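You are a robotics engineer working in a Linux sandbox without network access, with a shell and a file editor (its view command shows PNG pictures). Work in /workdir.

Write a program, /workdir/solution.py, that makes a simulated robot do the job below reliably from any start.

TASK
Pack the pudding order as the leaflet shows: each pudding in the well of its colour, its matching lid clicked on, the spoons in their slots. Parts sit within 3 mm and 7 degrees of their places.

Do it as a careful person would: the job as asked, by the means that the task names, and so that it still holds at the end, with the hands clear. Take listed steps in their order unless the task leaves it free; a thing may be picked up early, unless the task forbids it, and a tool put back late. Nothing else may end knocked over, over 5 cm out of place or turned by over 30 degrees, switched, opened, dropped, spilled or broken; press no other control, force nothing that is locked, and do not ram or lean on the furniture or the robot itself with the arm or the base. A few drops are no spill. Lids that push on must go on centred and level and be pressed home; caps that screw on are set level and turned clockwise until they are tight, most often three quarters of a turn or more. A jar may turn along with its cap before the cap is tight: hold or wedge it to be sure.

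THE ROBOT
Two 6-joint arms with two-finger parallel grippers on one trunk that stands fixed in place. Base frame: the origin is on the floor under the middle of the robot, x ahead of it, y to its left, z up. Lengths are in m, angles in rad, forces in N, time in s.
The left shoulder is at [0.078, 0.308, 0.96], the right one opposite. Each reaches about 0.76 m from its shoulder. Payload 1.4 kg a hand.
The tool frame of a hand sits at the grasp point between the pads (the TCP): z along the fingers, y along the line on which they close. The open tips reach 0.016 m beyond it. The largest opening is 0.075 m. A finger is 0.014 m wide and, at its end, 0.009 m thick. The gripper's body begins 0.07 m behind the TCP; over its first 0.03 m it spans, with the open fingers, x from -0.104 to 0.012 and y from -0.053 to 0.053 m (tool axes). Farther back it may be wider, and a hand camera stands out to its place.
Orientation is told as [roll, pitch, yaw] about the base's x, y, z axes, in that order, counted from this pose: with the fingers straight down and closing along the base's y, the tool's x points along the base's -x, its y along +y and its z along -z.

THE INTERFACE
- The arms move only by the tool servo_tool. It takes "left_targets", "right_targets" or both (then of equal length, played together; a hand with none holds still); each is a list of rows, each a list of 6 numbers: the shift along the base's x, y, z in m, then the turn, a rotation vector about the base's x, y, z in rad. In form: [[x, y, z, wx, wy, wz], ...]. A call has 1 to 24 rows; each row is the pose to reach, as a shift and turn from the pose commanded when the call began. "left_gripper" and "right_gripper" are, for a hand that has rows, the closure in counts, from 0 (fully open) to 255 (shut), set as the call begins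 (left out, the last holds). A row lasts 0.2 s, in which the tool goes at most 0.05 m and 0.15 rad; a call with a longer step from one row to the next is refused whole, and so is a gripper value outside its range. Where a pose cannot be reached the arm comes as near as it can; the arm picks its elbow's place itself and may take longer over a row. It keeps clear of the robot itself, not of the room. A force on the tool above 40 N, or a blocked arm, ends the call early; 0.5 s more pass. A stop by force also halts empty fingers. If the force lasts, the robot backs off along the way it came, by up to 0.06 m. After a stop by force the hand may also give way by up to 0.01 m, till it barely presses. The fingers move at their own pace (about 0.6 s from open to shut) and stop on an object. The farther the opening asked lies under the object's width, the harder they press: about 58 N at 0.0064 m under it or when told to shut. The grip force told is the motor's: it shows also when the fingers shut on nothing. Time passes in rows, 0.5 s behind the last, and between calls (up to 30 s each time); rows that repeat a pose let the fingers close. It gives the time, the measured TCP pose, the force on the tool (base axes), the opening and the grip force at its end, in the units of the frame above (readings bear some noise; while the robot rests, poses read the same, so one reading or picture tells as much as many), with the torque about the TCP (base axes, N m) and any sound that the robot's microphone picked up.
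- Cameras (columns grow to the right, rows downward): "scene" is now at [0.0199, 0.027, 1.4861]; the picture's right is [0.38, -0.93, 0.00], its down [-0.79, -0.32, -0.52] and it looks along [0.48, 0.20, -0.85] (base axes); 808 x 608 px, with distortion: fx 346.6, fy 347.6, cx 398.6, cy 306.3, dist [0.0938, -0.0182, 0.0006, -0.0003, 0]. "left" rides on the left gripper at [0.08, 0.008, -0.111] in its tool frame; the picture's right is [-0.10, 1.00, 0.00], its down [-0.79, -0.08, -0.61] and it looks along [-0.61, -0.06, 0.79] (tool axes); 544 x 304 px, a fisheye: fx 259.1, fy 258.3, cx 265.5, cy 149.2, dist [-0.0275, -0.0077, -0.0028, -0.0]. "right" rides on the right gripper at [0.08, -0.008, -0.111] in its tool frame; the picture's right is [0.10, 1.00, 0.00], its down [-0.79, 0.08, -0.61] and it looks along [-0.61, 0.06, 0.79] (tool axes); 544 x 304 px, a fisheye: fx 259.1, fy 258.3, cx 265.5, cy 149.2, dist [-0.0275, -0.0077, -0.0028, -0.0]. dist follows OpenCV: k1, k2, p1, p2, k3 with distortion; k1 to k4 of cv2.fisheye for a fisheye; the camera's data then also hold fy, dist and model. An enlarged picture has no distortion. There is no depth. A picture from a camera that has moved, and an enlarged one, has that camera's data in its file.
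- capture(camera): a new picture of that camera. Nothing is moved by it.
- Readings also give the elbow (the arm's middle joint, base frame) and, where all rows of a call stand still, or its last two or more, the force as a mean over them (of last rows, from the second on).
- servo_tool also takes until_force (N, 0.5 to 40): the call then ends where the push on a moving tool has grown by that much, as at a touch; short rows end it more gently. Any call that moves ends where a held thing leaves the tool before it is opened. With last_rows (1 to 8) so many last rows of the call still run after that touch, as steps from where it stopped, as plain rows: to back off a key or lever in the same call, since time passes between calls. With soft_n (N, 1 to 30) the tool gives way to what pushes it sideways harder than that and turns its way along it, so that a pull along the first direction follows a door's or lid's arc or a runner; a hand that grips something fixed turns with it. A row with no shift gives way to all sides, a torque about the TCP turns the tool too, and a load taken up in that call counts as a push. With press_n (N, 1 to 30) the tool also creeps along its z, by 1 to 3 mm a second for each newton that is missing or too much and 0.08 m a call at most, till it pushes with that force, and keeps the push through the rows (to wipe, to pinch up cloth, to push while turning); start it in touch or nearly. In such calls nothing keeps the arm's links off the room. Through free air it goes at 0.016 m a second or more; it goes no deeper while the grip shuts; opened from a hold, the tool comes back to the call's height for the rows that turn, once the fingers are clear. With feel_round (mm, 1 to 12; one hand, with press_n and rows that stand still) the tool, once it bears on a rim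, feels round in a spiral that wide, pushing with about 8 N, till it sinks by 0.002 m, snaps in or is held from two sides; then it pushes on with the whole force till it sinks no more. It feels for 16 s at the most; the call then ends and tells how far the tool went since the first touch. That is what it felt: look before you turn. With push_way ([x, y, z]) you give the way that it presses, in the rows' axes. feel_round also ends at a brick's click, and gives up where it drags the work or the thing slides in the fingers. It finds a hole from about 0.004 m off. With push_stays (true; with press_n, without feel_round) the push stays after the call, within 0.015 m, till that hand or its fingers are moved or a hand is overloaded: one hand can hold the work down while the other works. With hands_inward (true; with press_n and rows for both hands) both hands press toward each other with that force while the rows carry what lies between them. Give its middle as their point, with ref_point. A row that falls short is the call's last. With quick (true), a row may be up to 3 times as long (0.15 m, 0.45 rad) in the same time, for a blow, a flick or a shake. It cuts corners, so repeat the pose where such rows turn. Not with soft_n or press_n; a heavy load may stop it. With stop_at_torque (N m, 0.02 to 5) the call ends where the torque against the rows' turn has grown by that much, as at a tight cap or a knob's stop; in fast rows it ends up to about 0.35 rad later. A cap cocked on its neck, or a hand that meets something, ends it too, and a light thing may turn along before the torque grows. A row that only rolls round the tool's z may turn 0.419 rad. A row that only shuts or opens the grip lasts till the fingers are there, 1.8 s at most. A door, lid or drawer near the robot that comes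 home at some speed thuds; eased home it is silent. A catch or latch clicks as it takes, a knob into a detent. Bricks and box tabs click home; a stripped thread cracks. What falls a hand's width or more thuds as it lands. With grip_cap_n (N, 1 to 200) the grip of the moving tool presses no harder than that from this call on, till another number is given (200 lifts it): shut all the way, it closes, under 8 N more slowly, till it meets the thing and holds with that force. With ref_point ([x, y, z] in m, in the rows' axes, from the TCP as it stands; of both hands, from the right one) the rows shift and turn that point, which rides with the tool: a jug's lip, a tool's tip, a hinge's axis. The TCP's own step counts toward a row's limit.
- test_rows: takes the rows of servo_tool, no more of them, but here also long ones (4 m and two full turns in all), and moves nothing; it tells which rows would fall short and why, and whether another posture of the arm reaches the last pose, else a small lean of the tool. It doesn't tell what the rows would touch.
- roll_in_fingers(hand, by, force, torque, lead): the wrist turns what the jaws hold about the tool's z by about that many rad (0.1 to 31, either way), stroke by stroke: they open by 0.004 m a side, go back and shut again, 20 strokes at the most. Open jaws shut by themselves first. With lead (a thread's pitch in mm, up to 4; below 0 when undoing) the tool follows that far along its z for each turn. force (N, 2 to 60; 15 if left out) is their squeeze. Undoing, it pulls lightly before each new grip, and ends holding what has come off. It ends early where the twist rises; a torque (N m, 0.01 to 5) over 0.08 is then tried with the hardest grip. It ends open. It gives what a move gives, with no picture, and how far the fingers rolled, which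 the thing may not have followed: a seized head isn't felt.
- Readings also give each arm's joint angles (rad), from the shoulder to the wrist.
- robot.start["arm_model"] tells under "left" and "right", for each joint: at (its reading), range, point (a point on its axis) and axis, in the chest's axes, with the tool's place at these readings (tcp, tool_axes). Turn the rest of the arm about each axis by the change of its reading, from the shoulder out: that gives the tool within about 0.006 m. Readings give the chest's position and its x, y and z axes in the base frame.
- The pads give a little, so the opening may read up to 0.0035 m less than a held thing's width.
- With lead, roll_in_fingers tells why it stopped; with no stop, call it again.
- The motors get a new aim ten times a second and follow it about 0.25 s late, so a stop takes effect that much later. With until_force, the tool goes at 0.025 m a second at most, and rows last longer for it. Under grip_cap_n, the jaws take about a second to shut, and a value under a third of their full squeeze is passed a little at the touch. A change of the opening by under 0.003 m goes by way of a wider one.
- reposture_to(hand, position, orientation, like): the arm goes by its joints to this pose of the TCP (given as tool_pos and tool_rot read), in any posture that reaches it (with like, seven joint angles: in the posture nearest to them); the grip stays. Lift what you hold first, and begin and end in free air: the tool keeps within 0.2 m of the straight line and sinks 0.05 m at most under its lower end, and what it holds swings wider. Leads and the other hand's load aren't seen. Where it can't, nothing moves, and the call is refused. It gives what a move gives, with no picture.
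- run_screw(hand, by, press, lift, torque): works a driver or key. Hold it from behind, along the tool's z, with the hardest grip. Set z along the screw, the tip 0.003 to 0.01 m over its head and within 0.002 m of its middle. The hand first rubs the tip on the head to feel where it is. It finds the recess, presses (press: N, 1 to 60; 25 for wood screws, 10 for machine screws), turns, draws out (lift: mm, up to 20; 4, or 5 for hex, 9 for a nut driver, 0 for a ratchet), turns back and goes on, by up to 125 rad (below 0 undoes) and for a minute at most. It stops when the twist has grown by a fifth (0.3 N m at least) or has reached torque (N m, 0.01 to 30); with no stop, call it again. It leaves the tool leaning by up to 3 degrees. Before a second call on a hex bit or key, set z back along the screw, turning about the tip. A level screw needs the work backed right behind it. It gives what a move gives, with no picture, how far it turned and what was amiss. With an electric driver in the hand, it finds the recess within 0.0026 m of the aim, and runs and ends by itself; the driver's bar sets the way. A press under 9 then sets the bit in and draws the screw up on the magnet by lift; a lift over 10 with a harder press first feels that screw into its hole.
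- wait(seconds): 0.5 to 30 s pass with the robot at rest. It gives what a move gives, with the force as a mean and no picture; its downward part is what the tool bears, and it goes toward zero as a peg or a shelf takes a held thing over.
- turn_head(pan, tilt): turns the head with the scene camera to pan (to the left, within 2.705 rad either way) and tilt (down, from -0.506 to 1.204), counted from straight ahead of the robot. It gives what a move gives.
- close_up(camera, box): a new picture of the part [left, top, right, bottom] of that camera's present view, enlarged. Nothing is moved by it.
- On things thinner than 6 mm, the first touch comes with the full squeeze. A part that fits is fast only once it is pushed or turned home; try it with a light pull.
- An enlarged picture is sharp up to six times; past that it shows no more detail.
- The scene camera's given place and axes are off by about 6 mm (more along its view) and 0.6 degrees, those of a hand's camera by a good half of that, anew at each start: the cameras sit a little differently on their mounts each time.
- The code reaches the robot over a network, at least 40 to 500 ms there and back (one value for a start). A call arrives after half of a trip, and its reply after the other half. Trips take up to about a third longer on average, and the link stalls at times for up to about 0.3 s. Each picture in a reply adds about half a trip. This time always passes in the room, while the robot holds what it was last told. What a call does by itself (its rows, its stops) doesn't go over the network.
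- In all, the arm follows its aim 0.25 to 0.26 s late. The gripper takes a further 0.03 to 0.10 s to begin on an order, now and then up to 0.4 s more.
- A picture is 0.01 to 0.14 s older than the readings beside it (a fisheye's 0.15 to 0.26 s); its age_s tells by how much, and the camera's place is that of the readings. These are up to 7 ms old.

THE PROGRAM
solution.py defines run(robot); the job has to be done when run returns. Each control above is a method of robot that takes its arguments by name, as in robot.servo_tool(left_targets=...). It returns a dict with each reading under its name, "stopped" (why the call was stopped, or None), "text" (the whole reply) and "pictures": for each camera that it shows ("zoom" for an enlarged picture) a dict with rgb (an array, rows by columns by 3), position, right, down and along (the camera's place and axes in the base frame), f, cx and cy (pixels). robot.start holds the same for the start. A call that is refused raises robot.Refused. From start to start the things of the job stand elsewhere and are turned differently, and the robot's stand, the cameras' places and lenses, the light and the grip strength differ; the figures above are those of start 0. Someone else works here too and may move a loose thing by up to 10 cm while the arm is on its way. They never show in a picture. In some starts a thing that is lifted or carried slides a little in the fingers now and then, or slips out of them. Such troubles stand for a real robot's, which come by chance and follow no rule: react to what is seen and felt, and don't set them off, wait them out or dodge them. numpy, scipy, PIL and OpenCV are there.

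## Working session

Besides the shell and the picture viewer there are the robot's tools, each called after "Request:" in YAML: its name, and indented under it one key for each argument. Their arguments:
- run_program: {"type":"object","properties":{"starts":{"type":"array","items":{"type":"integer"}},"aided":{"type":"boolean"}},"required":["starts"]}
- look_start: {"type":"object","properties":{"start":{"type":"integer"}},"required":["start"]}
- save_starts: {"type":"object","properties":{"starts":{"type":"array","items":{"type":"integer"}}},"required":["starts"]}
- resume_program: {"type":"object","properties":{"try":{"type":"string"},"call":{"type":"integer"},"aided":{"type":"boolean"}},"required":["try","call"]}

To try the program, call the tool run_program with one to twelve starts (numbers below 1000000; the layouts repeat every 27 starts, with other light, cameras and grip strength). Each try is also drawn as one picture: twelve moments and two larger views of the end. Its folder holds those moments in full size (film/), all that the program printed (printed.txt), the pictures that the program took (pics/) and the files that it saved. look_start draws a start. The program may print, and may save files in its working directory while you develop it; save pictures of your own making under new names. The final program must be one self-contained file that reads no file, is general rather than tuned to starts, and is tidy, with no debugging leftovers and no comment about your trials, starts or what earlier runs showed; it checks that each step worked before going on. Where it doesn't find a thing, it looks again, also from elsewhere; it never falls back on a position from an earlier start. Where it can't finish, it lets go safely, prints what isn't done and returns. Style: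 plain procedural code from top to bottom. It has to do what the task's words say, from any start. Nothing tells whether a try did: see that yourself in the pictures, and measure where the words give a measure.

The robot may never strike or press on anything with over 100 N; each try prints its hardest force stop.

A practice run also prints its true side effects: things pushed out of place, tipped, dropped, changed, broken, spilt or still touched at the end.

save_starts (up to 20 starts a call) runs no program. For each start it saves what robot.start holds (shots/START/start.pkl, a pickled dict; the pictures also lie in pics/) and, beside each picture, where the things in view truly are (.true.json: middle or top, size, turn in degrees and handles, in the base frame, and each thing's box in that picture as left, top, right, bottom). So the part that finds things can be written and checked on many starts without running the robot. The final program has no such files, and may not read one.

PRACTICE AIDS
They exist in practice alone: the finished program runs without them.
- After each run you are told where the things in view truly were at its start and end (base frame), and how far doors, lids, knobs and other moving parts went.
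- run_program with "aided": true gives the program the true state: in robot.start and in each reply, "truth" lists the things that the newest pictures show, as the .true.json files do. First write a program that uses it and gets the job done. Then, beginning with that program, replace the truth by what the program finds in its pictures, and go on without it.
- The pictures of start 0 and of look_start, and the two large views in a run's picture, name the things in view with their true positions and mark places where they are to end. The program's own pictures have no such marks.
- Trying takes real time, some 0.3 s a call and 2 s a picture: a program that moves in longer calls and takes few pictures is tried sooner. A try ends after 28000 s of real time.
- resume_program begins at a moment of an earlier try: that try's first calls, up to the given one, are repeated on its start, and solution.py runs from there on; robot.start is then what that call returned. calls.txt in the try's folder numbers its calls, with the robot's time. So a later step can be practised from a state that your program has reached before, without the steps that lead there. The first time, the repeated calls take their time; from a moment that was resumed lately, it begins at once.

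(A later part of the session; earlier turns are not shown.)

```bash
cd /workdir; cat src/35_arm.py src/40_find.py
```

```text
# ---------------------------------------------------------------- the arms and their errors

def arm_posture(arm, tools):
    """For an array of tool poses: the joint angles, the reach that is left over, and each joint's axis and place."""
    tool_x, tool_z = tools[:, :3, 0], tools[:, :3, 2]
    wrist = tools[:, :3, 3] + tools[:, :3, :3] @ WRIST_IN_TOOL
    outward = unit((wrist - ARM_BASE[arm]) * (1, 1, 0))
    sideways = np.cross(UP, outward)

    def raised(angle):
        return np.sin(angle)[:, None] * outward + np.cos(angle)[:, None] * UP

    pitch = np.arctan2((tool_z * outward).sum(1), tool_z[:, 2]) % (2 * np.pi)
    swing = np.arcsin(np.clip((tool_z * sideways).sum(1), -1, 1))
    unrolled = raised(pitch + np.pi / 2)
    roll = np.arctan2((tool_x * np.cross(tool_z, unrolled)).sum(1), (tool_x * unrolled).sum(1))
    near_end, far_end = ARM_BASE[arm] + SHOULDER_OUT * outward, wrist - WRIST_LINK * raised(pitch)
    span = far_end - near_end
    bend = np.arccos(np.clip((length(span) ** 2 - UPPER_ARM ** 2 - FOREARM ** 2) / (2 * UPPER_ARM * FOREARM), -1, 1))
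    shoulder = (np.arctan2((span * outward).sum(1), span[:, 2])
                - np.arctan2(FOREARM * np.sin(bend), UPPER_ARM + FOREARM * np.cos(bend)))
    elbow = bend + 0.24
    return {"joints": np.c_[np.arctan2(outward[:, 1], outward[:, 0]), shoulder, elbow, pitch - shoulder - elbow, swing, roll],
            "spare": UPPER_ARM + FOREARM - length(span),
            "axes": np.stack(np.broadcast_arrays(UP, sideways, sideways, sideways, unrolled, tool_z), 1),
            "places": np.stack(np.broadcast_arrays(ARM_BASE[arm], near_end, near_end + UPPER_ARM * raised(shoulder),
                                                   far_end, wrist, wrist), 1)}


def error_modes(arm, tools):
    """Twists of the tool, each of a likely size, that come from an offset in a joint, the hand or the base.
    The position reads truest where the arm rests, so the shifts from a joint's offset count from there."""
    tools = np.concatenate([tools, [pose_of(ARM_BASE[arm] + RESTING_PLACE, POINTING_DOWN)]])
    posture = arm_posture(arm, tools)
    axes = posture["axes"] * JOINT_DOUBT[:, None]
    shifts = np.cross(axes, tools[:, None, :3, 3] - posture["places"])
    modes = np.zeros((len(tools), 12, 6))
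    modes[:, :6] = np.dstack([shifts - shifts[-1], axes])
    modes[:, 6:9, 3:] = 0.012 * tools[:, :3, :3].transpose(0, 2, 1)
    modes[:, 9:, :3] = 0.005 * np.eye(3)
    return modes[:-1]


def trust_in_last_look(hand, readings):
    apart = (length(readings[:, :3, 3] - hand["seen at"][:3, 3]) / 0.25) ** 2
    return np.exp(-apart - ((readings[:, :3, :3] - hand["seen at"][:3, :3]) ** 2).sum((1, 2)) / 3)


def reading_error(world, arm, readings):
    """The twists that lead from readings to true poses: a model fitted to all looks, plus the last one's rest."""
    hand = world[arm]
    return (np.linalg.solve(hand["normal"], hand["pull"]) @ error_modes(arm, readings)
            + trust_in_last_look(hand, readings)[:, None] * hand["rest"])


def reading_for(world, arm, tools):
    return nudged(tools, -reading_error(world, arm, tools))


def learn_error(world, arm, true_pose):
    hand = world[arm]
    error, modes = twist_between(hand["reading"], true_pose), error_modes(arm, hand["reading"][None])[0]
    weighted = modes / np.repeat([0.003, 0.008], 3) ** 2
    hand["normal"], hand["pull"] = hand["normal"] + weighted @ modes.T, hand["pull"] + weighted @ error
    hand["rest"], hand["seen at"] = error - np.linalg.solve(hand["normal"], hand["pull"]) @ modes, hand["reading"]


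def doubt(world, arm):
    """How far off the hand's estimated pose may be: a shift and a turn."""
    hand = world[arm]
    modes = error_modes(arm, hand["reading"][None])[0]
    spread = np.sqrt(np.diag(modes.T @ np.linalg.solve(hand["normal"], modes))).reshape(2, 3).max(1)
    return np.hypot(spread, np.array([0.005, 0.012]) * (1 - 0.6 * trust_in_last_look(hand, hand["reading"][None])))


def fingers(arm):
    return [("finger", (arm, side)) for side in (1, -1)]


def refresh(world):
    """Put the hands, and all that rides on them, where the readings say they truly are."""
    poses = world["poses"]
    for arm in ARMS:
        hand = world[arm]
        tool = nudged(hand["reading"], reading_error(world, arm, hand["reading"][None])[0])
        poses["hand", arm], poses["camera", arm] = tool, tool @ hand["mount"]
        for name in fingers(arm):
            poses[name] = tool @ pose_of([0, name[1][1] * max(hand["opening"], 0.003) / 2, 0])
        if hand["holds"]:
            poses[hand["holds"]] = tool @ hand["grip"]


def read_pose(reply, arm):
    axes = Rotation.from_euler("xyz", reply[arm + "_tool_rot"]).as_matrix() @ POINTING_DOWN
    return pose_of(reply[arm + "_tool_pos"], axes)


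def take_readings(world, reply):
    for arm in ARMS:
        world[arm].update(reading=read_pose(reply, arm), opening=reply[arm + "_gripper_width"])
    refresh(world)


def forget(world, name):
    """Note that a part is not where it was thought to be."""
    world["poses"].pop(name, None)
    world["holder"].pop(name, None)
    world["done"].discard(name)


def new_world(start):
    """All that is known of the room. "holder" tells what a part sits in or on, and "hidden" holds the parts
    that are out of the scene camera's sight."""
    world = {"poses": {("deck", "robot"): np.eye(4), ("camera", "scene"): camera_pose(start["pictures"]["scene"])},
             "holder": {}, "done": set(), "snapped": set(), "hidden": set(), "failed": [],
             "scene error": np.eye(4), "board drawn": False}
    for arm in ARMS:
        world["poses"]["base", arm] = pose_of(ARM_BASE[arm])
        mount = inverse(read_pose(start, arm)) @ camera_pose(start["pictures"][arm])
        world[arm] = {"mount": mount, "calibrated": False, "normal": np.eye(12), "pull": np.zeros(12),
                      "rest": np.zeros(6), "seen at": np.eye(4), "holds": None, "grip": None}
    take_readings(world, start)
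    return world


# ---------------------------------------------------------------- finding things

CONFIRMED, CLEAR = 0.6, 0.8


class Setback(Exception):
    """A step did not work out; the job goes on from a fresh look."""


def take_view(robot, world, camera, points):
    """A close-up with its camera's pose up to date. A hand's picture lags, so the hand first comes to rest."""
    if camera != "scene":
        take_readings(world, robot.wait(seconds=0.5))
    view = close_up(robot, world, camera, points)
    if camera == "scene":
        world["poses"]["camera", "scene"] = view["given"] @ world["scene error"]
    return view


def carrier_poses(plate):
    return {PLATE: plate, **{("well", flavour): plate @ pose_of([*place, 0]) for flavour, place in WELLS.items()},
            **{("slot", number): plate @ pose_of([*place, 0]) for number, place in enumerate(SLOTS)}}


def board_poses(board):
    return {BOARD: board, **{("stand", number): board @ pose_of([*place, 0]) for number, place in enumerate(STANDS)}}


def packed(world):
    """The parts that sit in the carrier."""
    return [name for name, holder in world["holder"].items() if holder and holder[0] in HOME.values()]


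def carrier_guesses(poses, view):
    """Places where four spots differ from the middle between them as the wells' colours do from the pulp."""
    cell, hub = 0.004, np.mean(list(WELLS.values()), 0)
    points = np.dstack(np.broadcast_arrays(*np.meshgrid(np.arange(0.1, 0.9, cell), np.arange(-0.7, 0.7, cell)), BOARD_Z + FLOOR))
    pixels = project(poses, view, points)
    colours, seen = cv2.GaussianBlur(np.log(colours_at(view, pixels)), (0, 0), 1.2), in_picture(view, pixels)
    guesses = []
    for yaw in np.radians(np.arange(-180, 180, 8)):
        misfit = np.where(seen, 0.0, np.inf)
        for flavour, place in WELLS.items():
            step = np.round(turn(UP * yaw)[:2, :2] @ (place - hub) / cell).astype(int)
            off = np.roll(colours, -step, (1, 0)) - colours - np.subtract(COLOURS["well", flavour], COLOURS[PLATE])
            misfit += ((off - 0.6 * off.mean(2, keepdims=True)) ** 2).sum(2)
        centre = points.reshape(-1, 3)[misfit.argmin()]
        guesses.append((misfit.min(), pose_of([*centre[:2], BOARD_Z]) @ spin(yaw) @ pose_of([*-hub, 0])))
    return [pose for _, pose in sorted(guesses, key=lambda guess: guess[0])[:4]]


def fit_carrier(world, view, guess, span):
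    """Fit the carrier and the scene camera's error to a view; keep them if the picture bears them out."""
    poses = {**carrier_poses(guess), **world["poses"]}
    group = named(poses, *CARRIER) + packed(world)
    poses.update({name: squared_up(guess @ inverse(poses[PLATE]) @ poses[name]) for name in group})
    movers = [on_board_mover(poses, group, 0.03, 0.1), mover([view["camera"]], poses[view["camera"]], 0.007, 0.008)]
    poses, support = fit(poses, [view], group, movers, [(view, group, span)] + [(view, group, 0.015)] * (span > 0.05))
    if backing(support, "scene", group) < 0.7:
        return False
    world["poses"].update(poses)
    world["scene error"] = inverse(view["given"]) @ poses[view["camera"]]
    return True


def find_carrier(robot, world):
    """Find the carrier by its colours or, if it has been moved, around its last place."""
    poses = world["poses"]
    for pan in (None, 0.4, -0.4, 0.0):
        if pan is not None:
            robot.turn_head(pan=pan, tilt=1.0)
        view = take_view(robot, world, "scene", placed(poses["camera", "scene"], [(-0.7, -0.5, 1), (0.7, 0.5, 1)]))
        guesses = [(guess, 0.025) for guess in carrier_guesses(poses, view)]
        guesses += [(poses[PLATE] @ spin(yaw), 0.11) for yaw in (0, 0.25, -0.25) if PLATE in poses and not pan]
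        if any(fit_carrier(world, view, *guess) for guess in guesses):
            view = take_view(robot, world, "scene", ball(middle(poses, PLATE), 0.16))
            if fit_carrier(world, view, poses[PLATE], 0.01):
                return poses.update(board_poses(poses.get(BOARD, poses[PLATE])))
    raise Setback("the carrier is not found")


def hues(colours):
    red, green, blue = np.moveaxis(np.asarray(colours), -1, 0)
    return np.stack([red - green, (red + green) / 2 - blue, 0.13 * (red + green + blue)], -1)


def board_grid(poses, cell):
    """A grid of points on the board, and which of them lie clear of the carrier."""
    xs, ys = np.meshgrid(np.arange(*BOARD_X, cell), np.arange(*BOARD_Y, cell))
    points = placed(poses[BOARD], np.dstack([xs, ys, 0 * xs]))
    return points, distance_to("plate", seen_from(poses[PLATE], points) + UP * FLOOR) > 0


def has_flavour(poses, view, points, flavour):
    """At which points of a grid the view shows a flavour's colour, judged against the colour of the board."""
    grid, bare = board_grid(poses, 0.008)
    pixels = project(poses, view, grid)
    board = np.log(colours_at(view, pixels))[bare & in_picture(view, pixels)]
    if len(board) < 50:
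        return np.zeros(points.shape[:2], bool)
    white, pixels = np.median(board[board.sum(1) >= np.median(board.sum(1))], 0), project(poses, view, points)
    hue, samples = hues(np.log(colours_at(view, pixels)) - white), named(COLOURS, "cup", "lid")
    likeness = unit(hue) @ unit(hues([COLOURS[name] for name in samples])).T
    return ((np.array([name[1] for name in samples])[likeness.argmax(2)] == flavour)
            & (likeness.max(2) > 0.85) & (length(hue) > 0.22) & in_picture(view, pixels))


def coloured_spots(poses, view, name):
    """The middles of the largest patches of a part's colour over the board that no known thing accounts for."""
    cell, height = 0.002, 0.7 * HEIGHT[name[0]]
    points, mask = board_grid(poses, cell)
    points += height * UP
    mask &= has_flavour(poses, view, points, name[1])
    rays = points[mask] - poses[view["camera"]][:3, 3]
    mask[mask] = unobstructed(poses, view, points[mask] - rays * height / rays[:, 2:])
    mask = cv2.morphologyEx(np.pad(mask, 2).astype(np.uint8), cv2.MORPH_CLOSE, np.ones((3, 3)))
    depth, spots = cv2.distanceTransform(mask, cv2.DIST_L2, 3)[2:-2, 2:-2] * cell, []
    while depth.max() > 0.007 and len(spots) < 8:
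        spots.append(points.reshape(-1, 3)[depth.argmax()])
        depth[length(points - spots[-1]) < 0.045] = 0
    return spots


def colour_is_right(poses, view, name):
    """Whether most of what shows of a cup's or lid's top has the colour of its flavour."""
    points = placed(poses[name], [(x, y, 0.92 * HEIGHT[name[0]]) for radius in (0.008, 0.016) for x, y in outline(radius, count=16)])
    points = points[in_picture(view, project(poses, view, points)) & unobstructed(poses, view, points, name)]
    return len(points) > 3 and has_flavour(poses, view, points[None], name[1]).mean() > 0.5


def likely_sites(world, view, name):
    """Where a missing part may be: on a spot of its colour, or in a free holder that takes it."""
    poses, (kind, label) = world["poses"], name
    holders = {"spoon": named(poses, "stand", "slot"), "cup": named(poses, "well")}
    return ([site_on_board(spot) for spot in (coloured_spots(poses, view, name) if kind != "spoon" else ())]
            + [site_in(poses, holder) for holder in holders.get(kind, {("cup", label)} & world["done"])
               if holder not in world["holder"].values()])


def seek(world, views, name):
    """Try a missing part at each likely site, and note it at the one that the views bear out best."""
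    poses, best = world["poses"], 0.7
    for view, site in [(view, site) for view in views for site in likely_sites(world, view, name)]:
        tried, loose = {**poses, name: site["pose"]}, not site["holder"]
        movers = [on_board_mover(tried, [name], 0.03) if loose else part_mover(tried, name, site["holder"], True),
                  mover([view["camera"]], poses[view["camera"]], 0.003 if loose else 0.001, 1e-4)]
        tried, support = fit(tried, [view], [name], movers, [(view, [name], 0.03)] * loose)
        share = backing(support, view["camera"][1], [name])
        if share > best and (name[0] == "spoon" or colour_is_right(tried, view, name)):
            best, poses[name], world["holder"][name] = share, tried[name], site["holder"]
        if best > 0.9:
            break


def part_mover(poses, name, holder, may_sit_high=False):
    """A mover for a part or stand that may be a little off its known pose."""
    if holder is None:
        return on_board_mover(poses, [name], 0.001 if name[0] == "stand" else 0.004)
    if holder[0] == "hand":
        return mover([name], poses[holder], (0.004, 0.002, 0.004), (0.015, 0.06, 0.015))
    return mover([name], poses[name], (0.001, 0.001, 0.003 if may_sit_high else 0.0005), 0.02)


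def part_movers(world, names, target=None):
    return [part_mover(world["poses"], name, world["holder"].get(name), name == target) for name in named(names, "stand", *PARTS)]


def adopt(world, poses, support, cameras, names):
    """Keep the fitted poses of the things that a camera confirmed, and tell which these are."""
    confirmed = [name for name in names if max(backing(support, camera, [name]) for camera in cameras) > CONFIRMED]
    world["poses"].update({name: poses[name] for name in confirmed})
    return confirmed


def survey(robot, world):
    """Check the whole board with the scene camera, and seek what is plainly gone. Gives the parts that are seen."""
    poses, camera = world["poses"], ("camera", "scene")
    halves = [[(x, y, z) for x in BOARD_X for y in (end, -0.1 * end) for z in (0, 0.06)] for end in BOARD_Y]
    for _ in range(3):
        if BOARD in poses:
            views = [take_view(robot, world, "scene", placed(poses[BOARD], half)) for half in halves]
            names, group = named(poses, *CARRIER, "stand", *PARTS), named(poses, *CARRIER) + packed(world)
            movers = [mover([camera], poses[camera], 0.003, 0.004), on_board_mover(poses, group, 0.002, 0.01)]
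            fitted, support = fit(poses, views, names, movers + part_movers(world, names))
            if backing(support, "scene", group) > 0.7:
                break
        find_carrier(robot, world)
    else:
        raise Setback("the carrier is not seen clearly")
    poses.update({name: fitted[name] for name in [camera, *group]})
    world["scene error"] = inverse(views[0]["given"]) @ poses[camera]
    seen = adopt(world, fitted, support, ["scene"], named(names, "stand", *PARTS))
    world["hidden"].difference_update(seen)
    for name in set(named(names, *PARTS)).difference(world["hidden"], world["holder"].values()):
        if support["scene", name][0] > 30 and backing(support, "scene", [name]) < (0.35 if name in world["done"] else 0.5):
            forget(world, name)
    missing = [name for name in ORDER if name not in poses]
    for name in sorted(missing, key=lambda part: part[0]) * 2:
        if name not in poses:
            seek(world, views, name)
    return seen + [name for name in missing if name in poses]


def calibrate_mount(robot, world, arm):
    """Find where the hand's camera truly sits from the outline of the open fingertips."""
    poses, hand, tips = world["poses"], world[arm], fingers(arm)
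    view = take_view(robot, world, arm, np.vstack([ball(poses[name][:3, 3], 0.03) for name in tips]))
    near = {name: poses[name] for name in [view["camera"], *tips]}
    near, support = fit(near, [view], tips, [mover([view["camera"]], near[view["camera"]], 0.004, 0.005)], [(view, tips, 0.014)])
    if min(backing(support, arm, [name]) for name in tips) > 0.7:
        hand["mount"] = inverse(poses["hand", arm]) @ near[view["camera"]]
        refresh(world)


def in_sight(poses, arm, name):
    """Whether more than a sliver of a thing is in the hand camera's free line of sight."""
    return unobstructed(poses, {"camera": ("camera", arm)}, placed(poses[name], edges_of(name)[:, 0]), name).mean() > 0.3


def look(robot, world, arm, points, target=None):
    """Fit the hand, what it holds and the things around these points. Gives the things that were confirmed."""
    hand, held, poses = world[arm], [world[arm]["holds"]] * bool(world[arm]["holds"]), world["poses"]
    around = [name for name in named(poses, *CARRIER, "stand", *PARTS)
              if name not in held and length(middle(poses, name) - np.mean(points, 0)) < 0.25]
    others = [name for name in around if name != target]
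    riding = [("hand", arm), ("camera", arm), *fingers(arm), *held]
    # The hand's camera sees a spoon edge on, and little of the board when the hand is nearly level.
    with_scene = named([target, *held] if target else held, "spoon") or poses["hand", arm][2, 2] > -0.65
    best = (-np.inf,)
    for shift, tilt in np.outer((1, 3), doubt(world, arm)):
        span = min(0.05, 2 * (shift + 0.2 * tilt))
        views = [take_view(robot, world, arm, np.vstack([ball(point, span) for point in points]))]
        if with_scene:
            views.append(take_view(robot, world, "scene", ball(np.mean(points, 0), 0.09)))
        sweeps = [(view, around, reach) for view, reach in zip(views, (span, 0.005))] + [(view, held, 0.012) for view in views]
        if target in named(around, *PARTS) and world["holder"][target] is None:
            sweeps.append((views[0], [target], 0.012))
        for count in sorted({0, len(views), len(sweeps)}, reverse=True):
            movers = [mover(riding, poses["hand", arm], shift, tilt), mover([("camera", "scene")], poses["camera", "scene"], 0.002, 0.003)]
            fitted, support = fit(poses, views, around + held, movers + part_movers(world, around + held, target), sweeps[:count])
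            best = max(best, (sum(found - 0.5 * sought for sought, found in support.values()), fitted, support), key=lambda one: one[0])
            if min(backing(support, arm, group) for group in (around, held or around, [target] if target else around)) > CLEAR:
                break
        _, fitted, support = best
        if max(backing(support, arm, others), backing(support, arm, around)) > CONFIRMED:
            learn_error(world, arm, fitted["hand", arm])
            confirmed = adopt(world, fitted, support, [arm, "scene"], around + held)
            if hand["holds"] in confirmed:
                hand["grip"] = inverse(fitted["hand", arm]) @ fitted[hand["holds"]]
            refresh(world)
            return confirmed
    return []
```

```bash
cd /workdir; cat src/50_plan.py src/60_move.py; cat dbg.py
```

```text
# ---------------------------------------------------------------- reach and clearance

def strain(world, arm, tools):
    """0 for poses well within the arm's range, rising to 1 at its limits and above 1 beyond them."""
    posture = arm_posture(arm, reading_for(world, arm, tools))
    slack = np.minimum(posture["joints"] - JOINT_LOW, JOINT_HIGH - posture["joints"]).min(1)
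    return np.maximum(0, np.maximum(1 - (posture["spare"] + 0.002) / 0.03, 1 - slack / 0.2))


def hand_spheres(opening):
    """The hand as spheres in the tool frame: x, y, z, radius, and 1 for those that may skim the board."""
    plate = [(-0.005, 0.016), (-0.013, 0.008), (-0.021, 0), (-0.029, -0.008), (-0.037, -0.016), (-0.045, -0.025),
             (-0.056, -0.033), (-0.067, -0.04), (-0.085, -0.046), (-0.104, -0.052), (-0.008, -0.002),
             (-0.014, -0.017), (-0.027, -0.032)] + [(0.006, z) for z in (0.016, 0.004, -0.01, -0.025, -0.04, -0.056)]
    spheres = [(x, side * (opening / 2 + thickness), z, 0, z > -0.012)
               for x, z in plate for side in (1, -1) for thickness in (0, max(0.009, 0.007 - 0.36 * z))]
    spheres += [(x, y, -0.076, 0.015, 0) for x in (-0.09, -0.06, -0.03, -0.003) for y in (-0.04, 0, 0.04)]
    spheres += [(-0.044, 0, z, radius, 0) for z, radius in ((-0.115, 0.034), (-0.16, 0.036), (-0.21, 0.05), (-0.24, 0.05))]
    spheres += [(x, 0, -0.111, 0.012, 0) for x in (0.025, 0.05)] + [(0.078, y, -0.111, 0.016, 0) for y in (0.008, -0.008)]
    return np.array(spheres)


def part_spheres(kind, grip):
    if kind == "spoon":
        spheres = [(0, 0, z, 0.005, 0) for z in np.arange(0.005, 0.07, 0.012)] + [(0, 0, 0.081, 0.012, 0)]
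    else:
        rings = [(0.016, 0.007), (0.019, 0.03), (0.021, 0.054)] if kind == "cup" else [(0.024, 0.007)]
        spheres = [(x, y, z, 0.007, 0) for radius, z in rings for x, y in outline(radius, count=12)]
    spheres = np.array(spheres)
    return np.c_[placed(grip, spheres[:, :3]), spheres[:, 3:]]


def clearance(poses, tools, spheres, without=()):
    """For each tool pose, the least gap between these spheres and the room, counted up to 0.05."""
    points = tools[:, None, :3, 3] + spheres[:, :3] @ tools[:, :3, :3].transpose(0, 2, 1)
    height = points[..., 2] - BOARD_Z
    gaps = np.where((spheres[:, 4] > 0) & (height > 0), 0.05, height)
    if BOARD in poses:
        back = seen_from(poses[BOARD], points)[..., 0]
        gaps = np.min([gaps, LEAFLET_X + 0.3 * height - back, np.maximum(SHELF_X - back, SHELF_Z - points[..., 2])], 0)
    for name in named(poses, "deck", "base", *CARRIER, "stand", *PARTS):
        near = length(points - middle(poses, name)) < {"deck": np.inf, "base": 0.2, "plate": 0.2}.get(name[0], 0.11)
        if name not in without and near.any():
            gaps[near] = np.minimum(gaps[near], distance_to(name[0], seen_from(poses[name], points[near])))
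    return np.minimum((gaps - spheres[:, 3]).min(1), 0.05)


# ---------------------------------------------------------------- grasps
# A station is how one arm, with one grasp, works at a site.

PICK_MARGIN, PUT_MARGIN = 0.011, 0.006
REGRASP_COST, DRAWING_COST = 6, 12


@functools.cache
def grasps(kind):
    """Ways to hold a part: the tool's pose in the part's frame, the width held, a cost and the squeeze."""
    choices = []

    def add(point, yaw, degrees, width, cost, force=LIGHT_GRIP):
        for side in (0,) if kind in ROUND else (0, np.pi):
            tool = spin(side) @ pose_of(point, tool_axes(yaw, np.radians(degrees)))
            choices.append({"tool": tool, "width": width, "cost": cost, "force": force})

    if kind == "cup":
        for degrees in (-30, -15, 0, 12, 22, 32, 42, 50, 58, 65):
            add([0, 0, 0.048 + 0.004 * (degrees > 45)], 0, degrees, 0.053, ((degrees - 15) / 30) ** 2, FULL_GRIP)
        for short, degrees in itertools.product((0.007, 0.013, 0.018, 0.022), (60, 65, 69, 72)):
            width = 2 * np.sqrt(0.0265 ** 2 - max(0, short - 0.016) ** 2)
            add([-short, 0, 0.054 + 0.016 * np.cos(np.radians(degrees))], 0, degrees, width, 2 + 0.01 * (1000 * short) ** 2)
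    if kind == "lid":
        for degrees in (-25, -18, -10, 0, 10, 18, 25, 32, 40, 50):
            corner = tool_axes(0, np.radians(degrees)) @ [0.006 if degrees >= 0 else -0.005, 0, 0.016]
            ahead = np.copysign(0.0055 * (1 - abs(degrees) / 50), degrees)
            add(np.array([-ahead, 0, 0.003]) - corner, 0, degrees, 0.06, ((degrees - 10) / 25) ** 2, FULL_GRIP)
    if kind == "spoon":
        for degrees in (-20, -10, 0, 10, 20, 30, 40, 50, 58, 65, 71, 77):
            short = 0.007 + 0.005 * (degrees > 70)
            point = np.array([0, 0, 0.079]) - tool_axes(np.pi / 2, np.radians(degrees)) @ [-0.001, 0, short]
            add(point, np.pi / 2, degrees, 0.003, ((degrees - 10) / 35) ** 2)
        # Holding the bowl by its edges gains reach, the more so askew; but then a firm squeeze would twist the spoon.
        for degrees, skew in itertools.product((45, 60, 70), (0, -0.08, 0.08, -0.15, 0.15)):
            point = [0, 0, 0.08] - tool_axes(skew, np.radians(degrees)) @ UP * 0.009
            add(point, skew, degrees, 0.022, 10 + 100 * skew ** 2, LIGHT_GRIP - 28 * abs(skew))
    if kind == "stand":
        for degrees, (yaw, width) in itertools.product((0, 20, 35, 45, 55), ((0, 0.0216), (np.pi / 2, 0.015))):
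            add([0, 0, 0.022], yaw, degrees, width, (degrees / 45) ** 2, FULL_GRIP)
    return choices


def opening_for(grasp, margin):
    return min(FULL_OPENING, grasp["width"] + 2 * margin)


def depth_in(holder):
    """How far a part must rise to come free of its holder."""
    return {"stand": 0.028, "slot": 0.028, "well": 0.024, "cup": 0.007}[holder[0]] if holder else 0.0


def stations(world, poses, name, site, margin):
    """The best station at a site for each arm and grasp, among the turns that the part's symmetry allows."""
    kind, found = name[0], []
    without = [name, site["holder"], ("well", name[1]) if site["holder"] else None]
    for arm in ARMS:
        outward = (site["pose"][:3, 3] - ARM_BASE[arm]) @ site["pose"][:3, :3]
        spins = np.arctan2(outward[1], outward[0]) + np.radians(np.arange(-180, 180, 15)) if kind in ROUND else [0]
        frames = np.array([site["pose"] @ spin(angle) for angle in spins])
        for grasp in grasps(kind):
            spheres = hand_spheres(opening_for(grasp, margin))

            def rate(tools, shifts):
                tried = np.concatenate([shifted(tools, shift) for shift in shifts])
                load = strain(world, arm, tried).reshape(len(shifts), -1).max(0)
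                gap = np.zeros(len(tools))
                if (load < 1).any():
                    gaps = clearance(poses, tried[np.tile(load < 1, len(shifts))], spheres, without)
                    gap[load < 1] = gaps.reshape(len(shifts), -1).min(0)
                costs = 5 * load ** 3 + 200 * np.maximum(0, load - 0.75) ** 2 + 8 * np.maximum(0, 1 - gap / 0.016) ** 2
                return np.where(gap > 0.001, costs, np.inf)

            tools = frames @ grasp["tool"]
            joints = arm_posture(arm, tools)["joints"]
            costs = rate(tools, [0 * UP, (depth_in(site["holder"]) + 0.012) * UP])
            costs += 0.15 * joints[:, 5] ** 2 + 0.5 * joints[:, 4] ** 2
            best = {"cost": np.inf}
            for number in np.argsort(costs)[:4]:
                if costs[number] < best["cost"]:
                    back = -tools[number, :3, 2]
                    ways = np.array([UP, unit(UP + back), back])
                    extra = 0.5 * rate(tools[[number] * 3], [0.02 * ways, 0.045 * ways]) + (0, 0.05, 0.1)
                    if costs[number] + extra.min() < best["cost"]:
                        best = {"cost": costs[number] + extra.min(), "arm": arm, "grasp": grasp, "site": site,
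                                "turn": spin(spins[number]), "way": ways[extra.argmin()]}
            best["cost"] += 0.5 * world["failed"].count((name, arm, id(grasp)))
            found.append(best)
    return found


def cheapest(plans):
    return min(plans, key=lambda plan: plan["cost"], default={"cost": np.inf})


def best_transfer(name, picks, puts):
    """The cheapest arm and grasp that serve at both sites."""
    return cheapest({"cost": pick["cost"] + put["cost"] + grasp["cost"], "name": name, "pick": pick, "put": put}
                    for pick, put, grasp in zip(picks, puts, grasps(name[0]) * 2))


def pick_stations(world, poses, name):
    return stations(world, poses, name, {"pose": poses[name], "holder": world["holder"].get(name)}, PICK_MARGIN)


def vacant(world, kind):
    return [holder for holder in named(world["poses"], kind) if holder not in world["holder"].values()]


def next_spoon(world, spoons, slots):
    """The spoon and slot that come first in the cheapest order of filling these slots."""
    def scene(waiting, filled):
        poses = {name: pose for name, pose in world["poses"].items() if name not in spoons or name in waiting}
        return {**poses, **{("spoon", slot): site_in(poses, slot)["pose"] for slot in filled}}

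    @functools.cache
    def picks(spoon, waiting):
        return pick_stations(world, scene(waiting, ()), spoon)

    @functools.cache
    def puts(slot, filled):
        return stations(world, scene((), filled), ("spoon", None), site_in(world["poses"], slot), PUT_MARGIN)

    @functools.cache
    def best_order(waiting, free):
        options = [(0.0, None, None)] * (not waiting or not free)
        for spoon, slot in itertools.product(waiting, free):
            beside = tuple(other for other in waiting if length(middle(world["poses"], other) - middle(world["poses"], spoon)) < 0.2)
            first = best_transfer(spoon, picks(spoon, beside), puts(slot, tuple(other for other in slots if other not in free)))
            rest = best_order(tuple(other for other in waiting if other != spoon), tuple(other for other in free if other != slot))
            options.append((min(first["cost"], 100 + len(waiting)) + rest[0], spoon, slot))
        return min(options, key=lambda option: option[0])

    return best_order(tuple(spoons), tuple(slots))[1:]


def spare_sites(world, name):
    """Places to set a part down on the way: empty stands for a spoon, else the roomiest spots on the board."""
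    poses = world["poses"]
    if name[0] == "spoon":
        return [site_in(poses, stand) for stand in vacant(world, "stand")]
    xs, ys = (np.arange(low + 0.045, high - 0.045, 0.01) for low, high in (BOARD_X, BOARD_Y))
    spots = placed(poses[BOARD], [(x, y, 0.005) for x in xs for y in ys])
    room = np.min([distance_to(other[0], seen_from(poses[other], spots))
                   for other in named(poses, "deck", "plate", "stand", *PARTS)], 0)
    sites = []
    while room.max() > 0.045 and len(sites) < 10:
        sites.append(site_on_board(spots[room.argmax()]))
        room[length(spots - spots[room.argmax()]) < 0.07] = 0
    return sites


def loose_parts(world):
    return [name for name in named(world["poses"], "cup", "lid") if world["holder"][name] is None]


def picking_cost(world, poses, name):
    return min(pick["cost"] + grasp["cost"] for pick, grasp in zip(pick_stations(world, poses, name), grasps(name[0]) * 2))


def plan_aside(world, name, later_cost):
    """The transfer of a part to a spare site, also counting what the new state of things will cost later."""
    poses, plans = world["poses"], []
    picks = pick_stations(world, poses, name)
    for site in spare_sites(world, name):
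        plan = best_transfer(name, picks, stations(world, poses, name, site, PICK_MARGIN))
        plans.append({**plan, "cost": plan["cost"] + later_cost({**poses, name: site["pose"]})})
    return cheapest(plans)


def plan_transfer(world, name, holder):
    """The next transfer that brings a part to this holder. It may only take the part to a spare site from which
    another grasp or the other arm does better, or take a loose part out of the way."""
    poses = world["poses"]
    picks, puts = pick_stations(world, poses, name), stations(world, poses, name, site_in(poses, holder), PUT_MARGIN)
    best = best_transfer(name, picks, puts)
    for site in spare_sites(world, name) if best["cost"] > REGRASP_COST else ():
        there = stations(world, poses, name, site, PICK_MARGIN)
        first = best_transfer(name, picks, there)
        first["cost"] += REGRASP_COST + best_transfer(name, there, puts)["cost"]
        best = cheapest([best, first])
    for other in loose_parts(world) if best["cost"] > REGRASP_COST else ():
        if other != name and length(middle(poses, other) - middle(poses, name)) < 0.25:
            bar = picking_cost(world, poses, name) - REGRASP_COST
            if picking_cost(world, {key: pose for key, pose in poses.items() if key != other}, name) < bar:
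                aside = plan_aside(world, other, lambda scene: picking_cost(world, scene, name))
                return aside if aside["cost"] < bar else best
    return best


def with_board_moved(poses, motion):
    return {**poses, **{name: motion @ poses[name] for name in named(poses, "board", "stand", *CARRIER, *PARTS)}}


def plan_step(world, name, holder):
    """The next step toward packing a part. If it stands too far off, the loose board is drawn a little nearer by an
    empty stand, once; a part that would then be hard to get at is set aside first."""
    poses, direct = world["poses"], plan_transfer(world, name, holder)
    if direct["cost"] < DRAWING_COST or world["board drawn"] or not vacant(world, "stand"):
        return direct
    way = unit(min(((ARM_BASE[arm] - poses[name][:3, 3]) * (1, 1, 0) for arm in ARMS), key=length))
    after = with_board_moved(poses, pose_of(BOARD_PULL * way))
    pulls = [best_transfer(stand, pick_stations(world, poses, stand), pick_stations(world, after, stand))
             for stand in vacant(world, "stand")]
    pull = min(pulls, key=lambda plan: plan["cost"] + 12 * length(middle(poses, plan["name"]) - middle(poses, name)))
    if DRAWING_COST + pull["cost"] / 3 + plan_transfer({**world, "poses": after}, name, holder)["cost"] >= direct["cost"]:
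        return direct
    for other in loose_parts(world):
        def later_cost(scene):
            return picking_cost(world, with_board_moved(scene, pose_of(BOARD_PULL * way)), other)

        if later_cost(poses) > picking_cost(world, poses, other) + 2:
            aside = plan_aside(world, other, later_cost)
            if aside["cost"] < later_cost(poses) + 2:
                return aside
    return {**pull, "way": way}
# ---------------------------------------------------------------- moving

def servo(robot, world, arm, rows, opening=None, **options):
    hand = world[arm]
    if opening is not None:
        options[arm + "_gripper"] = int(round(255 * (1 - opening / FULL_OPENING)))
    reply = robot.servo_tool(**{arm + "_targets": np.asarray(rows).tolist()}, **options)
    take_readings(world, reply)
    if "snap" in (reply.get("heard") or ""):
        world["snapped"].add(hand["holds"])
    if reply["stopped"]:
        raise Setback(f"the {arm} arm was stopped: {reply['stopped']}")
    if hand["holds"] and hand["opening"] < 0.5 * hand["held width"] - 0.0003:
        raise Setback("it has slipped in the fingers")


def between(arm, start, end, shares):
    """Tool poses on a line that is straight, but for a bend round the arm's own base. The yaw goes round the way
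    that the wrist allows, and apart from the tilt."""
    def yaw(tool):
        outward = tool[:3, 3] - ARM_BASE[arm]
        azimuth = np.arctan2(outward[1], outward[0])
        return azimuth + wrapped(heading(tool) - azimuth)

    shares, swing = np.asarray(shares)[:, None], yaw(end) - yaw(start)
    twist = twist_between(start, nudged(end, np.r_[0, 0, 0, -swing * UP]))
    tools = nudged(nudged(np.tile(start, (len(shares), 1, 1)), shares * twist), shares * np.r_[0, 0, 0, swing * UP])
    tools = np.concatenate([tools, [start, end]])
    away = (tools[:, :3, 3] - ARM_BASE[arm]) * (1, 1, 0)
    room = length(away) + np.minimum(0, 0.07 + (tools[:, :3, :3] @ CAMERA_IN_TOOL * unit(away)).sum(1))
    return shifted(tools, unit(away) * np.maximum(0, min(0.19, *room[-2:]) - room)[:, None])[:-2]


def path_through(world, arm, corners, speed):
    """Poses, a row apart, on straight lines through these corners. The path slows down at each corner and
    bends toward the shoulder where the arm would be stretched."""
    path = [world["poses"]["hand", arm]]
    for corner in corners:
        dense = between(arm, path[-1], corner, np.linspace(0, 1, 9))
        steps = np.array([twist_between(*pair) for pair in zip(dense, dense[1:])])
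        count = int(np.ceil(10 * max(length(steps[:, :3]).max() / (0.2 * speed), length(steps[:, 3:]).max() / 0.14)))
        ramp = np.minimum(np.arange(1, count + 2), np.arange(count + 1, 0, -1)).clip(max=max(1, count / 5))
        path += [path[-1]] * (len(path) > 1) + list(between(arm, path[-1], corner, np.cumsum(ramp) / ramp.sum()))
    path = np.array(path)
    spare = arm_posture(arm, reading_for(world, arm, path))["spare"]
    from_ends = np.maximum(0, length(path[:, None, :3, 3] - path[[0, -1], :3, 3]) - 0.03)
    missing = (np.maximum(spare[[0, -1]], -0.001) + 0.3 * from_ends).min(1).clip(max=0.015) - spare
    path[1:] = shifted(path, 1.1 * np.maximum(0, missing)[:, None] * unit((ARM_BASE[arm] - path[:, :3, 3]) * (1, 1, 0)))[1:]
    return path


def glide(robot, world, arm, corners, opening=None, speed=0.22):
    """Go through these poses. Tells whether the arm kept up."""
    path = reading_for(world, arm, path_through(world, arm, corners, speed))
    readings = [path[0]]
    for start, end in zip(path, path[1:]):
        step = twist_between(start, end)
        count = 1 + int(max(length(step[:3]) / 0.049, length(step[3:]) / 0.148))
        readings += [nudged(start, step * (part + 1) / count) for part in range(count)]
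    for first in range(0, len(readings) - 1, 21):
        rows = [twist_between(readings[first], row) for row in readings[first + 1:first + 22]]
        servo(robot, world, arm, rows, None if first else opening)
        behind = twist_between(world[arm]["reading"], readings[first + len(rows)])
        if length(behind[:3]) > 0.03 or length(behind[3:]) > 0.15:
            return False
    return True


def route(world, arm, goal, opening):
    """Corners of a way to a pose: up, across as low as is safe, and down."""
    poses, hand = world["poses"], world[arm]
    start, spheres = poses["hand", arm], hand_spheres(opening)
    if hand["holds"]:
        spheres = np.vstack([spheres, part_spheres(hand["holds"][0], hand["grip"])])
    best = (np.inf, [goal])
    for level in np.arange(min(start[2, 3], goal[2, 3]), BOARD_Z + 0.28, 0.012):
        if level < best[0]:
            corners = [shifted(end, UP * (level - end[2, 3])) for end in (start, goal) if level > end[2, 3] + 0.005] + [goal]
            path = path_through(world, arm, corners, 0.07)
            gaps = clearance(poses, path, spheres, [hand["holds"]])
            aside = length(path[:, None, :2, 3] - path[[0, -1], :2, 3])
            wanted = np.where(path[:, 2, 3] > level - 0.006, 0.024, (gaps[[0, -1]] + 0.3 * aside).min(1).clip(max=0.024))
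            cost = level + 20 * max(0, (wanted - gaps).max()) + 0.2 * max(0, strain(world, arm, path).max() - 0.9)
            best = min(best, (cost, corners), key=lambda option: option[0])
    return best[1]


def travel(robot, world, arm, goal, opening=None):
    for _ in range(3):
        if glide(robot, world, arm, route(world, arm, goal, max(world[arm]["opening"], opening or 0)), opening):
            return
    raise Setback(f"the {arm} arm does not get there")


def park(robot, world, arm):
    """Fold the arm away to its side, out of the other's way and of the scene camera's sight."""
    azimuth = np.radians(75) * np.sign(ARM_BASE[arm][1])
    spot = pose_of(ARM_BASE[arm] + turn(UP * azimuth) @ [0.205, 0, -0.015], tool_axes(azimuth, 0.07))
    above = (world["poses"]["hand", arm] - spot)[:3, 3]
    if length(above) > 0.05:
        if above[2] > 0.015:
            glide(robot, world, arm, [shifted(world["poses"]["hand", arm], -above[2] * UP)])
        travel(robot, world, arm, spot)


def home_in(robot, world, arm, goal, within, point=(0, 0, 0)):
    """Correct the soft arm until a point of the tool frame is that near its place for the goal pose."""
    for rounds_left in range(5, -1, -1):
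        tool = world["poses"]["hand", arm]
        off, twist = placed(goal, point) - placed(tool, point), twist_between(tool, goal)
        if not rounds_left or (length(off / within) < 1 and length(twist[3:]) < 0.025):
            return off
        twist[3:] *= 0.6
        twist[:3] = 0.8 * off - np.cross(twist[3:], tool[:3, :3] @ point)
        twist /= max(1, length(twist[:3]) / 0.01, length(twist[3:]) / 0.1)
        servo(robot, world, arm, [twist, twist])


def push(robot, world, arm, way, distance, aside=0):
    """Aim that far along a way, slowly. Gives how far the tool stays behind its aim, which is what it presses with."""
    before, count = world[arm]["reading"][:3, 3], max(1, int(np.ceil(abs(distance) / 0.006)))
    servo(robot, world, arm, np.outer(np.arange(1, count + 1) / count, [*(distance * way + aside), 0, 0, 0]))
    return distance - (world[arm]["reading"][:3, 3] - before) @ way




# ================= DEV ONLY =================
import pickle, time, traceback, copy
LOG=open('say.txt','w'); FITS=[]; ST={'t':0,'pic':0,'world':None,'calls':0,'real':time.time()}
def say(*a): print(f"[{ST['calls']} {ST['t']:.0f}]",*a,file=LOG,flush=True)
def mm(v): return np.round(np.asarray(v)*1000,1).tolist()
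def dg(v): return np.round(np.degrees(v),1).tolist()
def nm(n): return f"{n[0]}:{n[1]}" if n else None
class Spy:
    def __init__(s,r): s.r=r; s.start=r.start; s.Refused=r.Refused
    def __getattr__(s,k):
        def call(**kw):
            ST['calls']+=1
            rep=getattr(s.r,k)(**kw)
            ST['t']=rep.get('time',ST['t'])
            if k=='close_up': ST['pic']+=1
            if 'truth' in rep and k=='close_up': ST['truth']=rep['truth']
            if k=='wait' and kw['seconds']>0.6: say('  wait',mm(rep['left_gripper_width']),mm(rep['right_gripper_width']),rep.get('heard'))
            if k=='servo_tool':
                a='left' if 'left_targets' in kw else 'right'; rows=np.array(kw[a+'_targets']); h=ST['world'][a]
                got=twist_between(h['reading'],read_pose(rep,a))
                ex={x:y for x,y in rep.items() if x not in s.start and 'mean' not in x and 'allow' not in x and x not in('truth',)}
                say('  servo',a[0],len(rows),'cmd',mm(rows[-1,:3]),dg(rows[-1,3:]),'miss',mm(got[:3]-rows[-1,:3]),dg(got[3:]-rows[-1,3:]),'F',rep[a+'_wrist_force'],'w',mm(rep[a+'_gripper_width']),rep[a+'_finger_force'],{x:y for x,y in kw.items() if 'targets' not in x} or '',rep['stopped'] or '',ex or '')
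            return rep
        return call
def wrap(name):
    def deco(f):
        old=globals()[name]; globals()[name]=lambda *a,**k: f(old,*a,**k)
    return deco
@wrap('new_world')
def _(old,*a): ST['world']=old(*a); return ST['world']
@wrap('close_up')
def _(old,*a): v=old(*a); v['id']=ST['pic']; return v
@wrap('fit')
def _(old,poses,views,names,movers,sweeps=()):
    sv=lambda v:{k:x for k,x in v.items() if k!='image'}
    rec=dict(holder=dict(ST['world']['holder']),call=ST['calls'],poses=dict(poses),views=[sv(v) for v in views],names=list(names),movers=copy.deepcopy(movers),sweeps=[(v['id'],list(g),s) for v,g,s in sweeps])
    out=old(poses,views,names,movers,sweeps); rec.update(out=out[0],support=out[1],truth=ST.get('truth'),reading={a:ST['world'][a]['reading'] for a in ARMS}); FITS.append(rec); ST['fit']=rec; ST['movers']=movers
    return out
def sup(rec,least=15): return ' '.join(f"{c[0]}/{n[0][:2]}{str(n[1])[:3]}={v[1]/v[0]:.2f}" for (c,n),v in rec['support'].items() if v[0]>least and (n[0] in PARTS or n[0]=='finger'))
@wrap('look')
def _(old,robot,world,arm,points,target=None,**k):
    held=world[arm]['holds']; g=world[arm]['grip']; out=old(robot,world,arm,points,target,**k); r=ST['fit']; H=('hand',arm)
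    d=twist_between(r['poses'][H],r['out'][H]); b=twist_between(world[arm]['reading'],world['poses'][H]); s=''
    if target in r['poses']: e=twist_between(r['poses'][target],r['out'][target]); s+=f" target {mm(e[:3])} {dg(e[3:])}"
    if held: e=twist_between(g,inverse(r['out'][H])@r['out'][held]); s+=f" inhand {mm(e[:3])} {dg(e[3:])}"
    fx=named(r['names'],*CARRIER,'stand')
    say('LOOK',f'fit{len(FITS)-1}',arm[0],nm(target),'ok' if out else 'FAIL','hand',mm(d[:3]),dg(d[3:]),'bias',mm(b[:3]),dg(b[3:]),s,'fix',[round(float(backing(r['support'],v['camera'][1],fx)),2) for v in r['views']],sup(r))
    return out
@wrap('calibrate_mount')
def _(old,robot,world,arm): old(robot,world,arm); say('MOUNT',f'fit{len(FITS)-1}',arm,mm(world[arm]['mount'][:3,3]),sup(ST['fit']))
@wrap('survey')
def _(old,robot,world):
    n=len(FITS); before=dict(world['poses']); out=old(robot,world); P=world['poses']; k=[i for i in range(n,len(FITS)) if len(FITS[i]['views'])==2][-1]; r=FITS[k]
    say('SURVEY',f'fit{k}','fits',len(FITS)-n,'carrier',round(backing(r['support'],'scene',named(P,'well','slot')),2),mm(twist_between(r['poses'][PLATE],P[PLATE])[:2]),sup(r),'unconfirmed',[nm(x) for x in ORDER if x not in out],'new',{nm(x):(mm(P[x][:2,3]),nm(world['holder'][x])) for x in out if x in P and x[0]!='stand' and (x not in before or length(P[x][:3,3]-before[x][:3,3])>0.005)})
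    pickle.dump(FITS,open('fits.pkl','wb')); return out
@wrap('seek')
def _(old,world,views,name):
    n=len(FITS); old(world,views,name); sh=sorted([(round(float(backing(r['support'],views[0]['camera'][1],[name])),2),n+i) for i,r in enumerate(FITS[n:])],reverse=True)
    say('  seek',nm(name),views[0]['camera'][1],len(sh),sh[:4],name in world['poses'])
@wrap('forget')
def _(old,world,name): say('FORGET',nm(name)); old(world,name)
@wrap('search_by_hand')
def _(old,robot,world,wanted): say('HANDSEARCH',wanted); old(robot,world,wanted)
def st(s): return (s['arm'][0],round(np.degrees(np.arccos(-s['grasp']['tool'][2,2]))),s['grasp']['width'],'spin',dg(heading(s['site']['pose']@s['turn']@s['grasp']['tool'])),'cost',round(s['cost'],1),nm(s['site']['holder']))
@wrap('pick')
def _(old,robot,world,name,s): say('PICK',nm(name),*st(s),mm(world['poses'][name][:3,3]),'real',round(time.time()-ST['real'])); return old(robot,world,name,s)
@wrap('put')
def _(old,robot,world,name,s): say('PUT',nm(name),*st(s)); return old(robot,world,name,s)
@wrap('home_in')
def _(old,*a,**k): c=ST['calls']; o=old(*a,**k); say(' homed',mm(o),'in',ST['calls']-c); return o
@wrap('pack')
def _(old,robot,world,name,holder):
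    try: old(robot,world,name,holder)
    finally:
        P=world['poses']; h=world['holder'].get(name); pickle.dump(FITS,open('fits.pkl','wb'))
        if h and h[0]!='hand': say(' SEAT',nm(name),nm(h),mm(middle(P,name)-middle({name:site_in(P,h)['pose']},name)),dg(lean(P[name])),name in world['done'])
_init=Setback.__init__
def _say(s,*a): say('RAISE',*a); Exception.__init__(s,*a)
Setback.__init__=_say
def guarded(old,robot):
    try: old(Spy(robot))
    except Exception: say(traceback.format_exc()); print(traceback.format_exc()[-200:])
    finally:
        say('END real',round(time.time()-ST['real']),'cpu',round(time.process_time())); pickle.dump(FITS,open('fits.pkl','wb')); pickle.dump(ST['world'],open('world.pkl','wb'))
wrap('run')(guarded)
```

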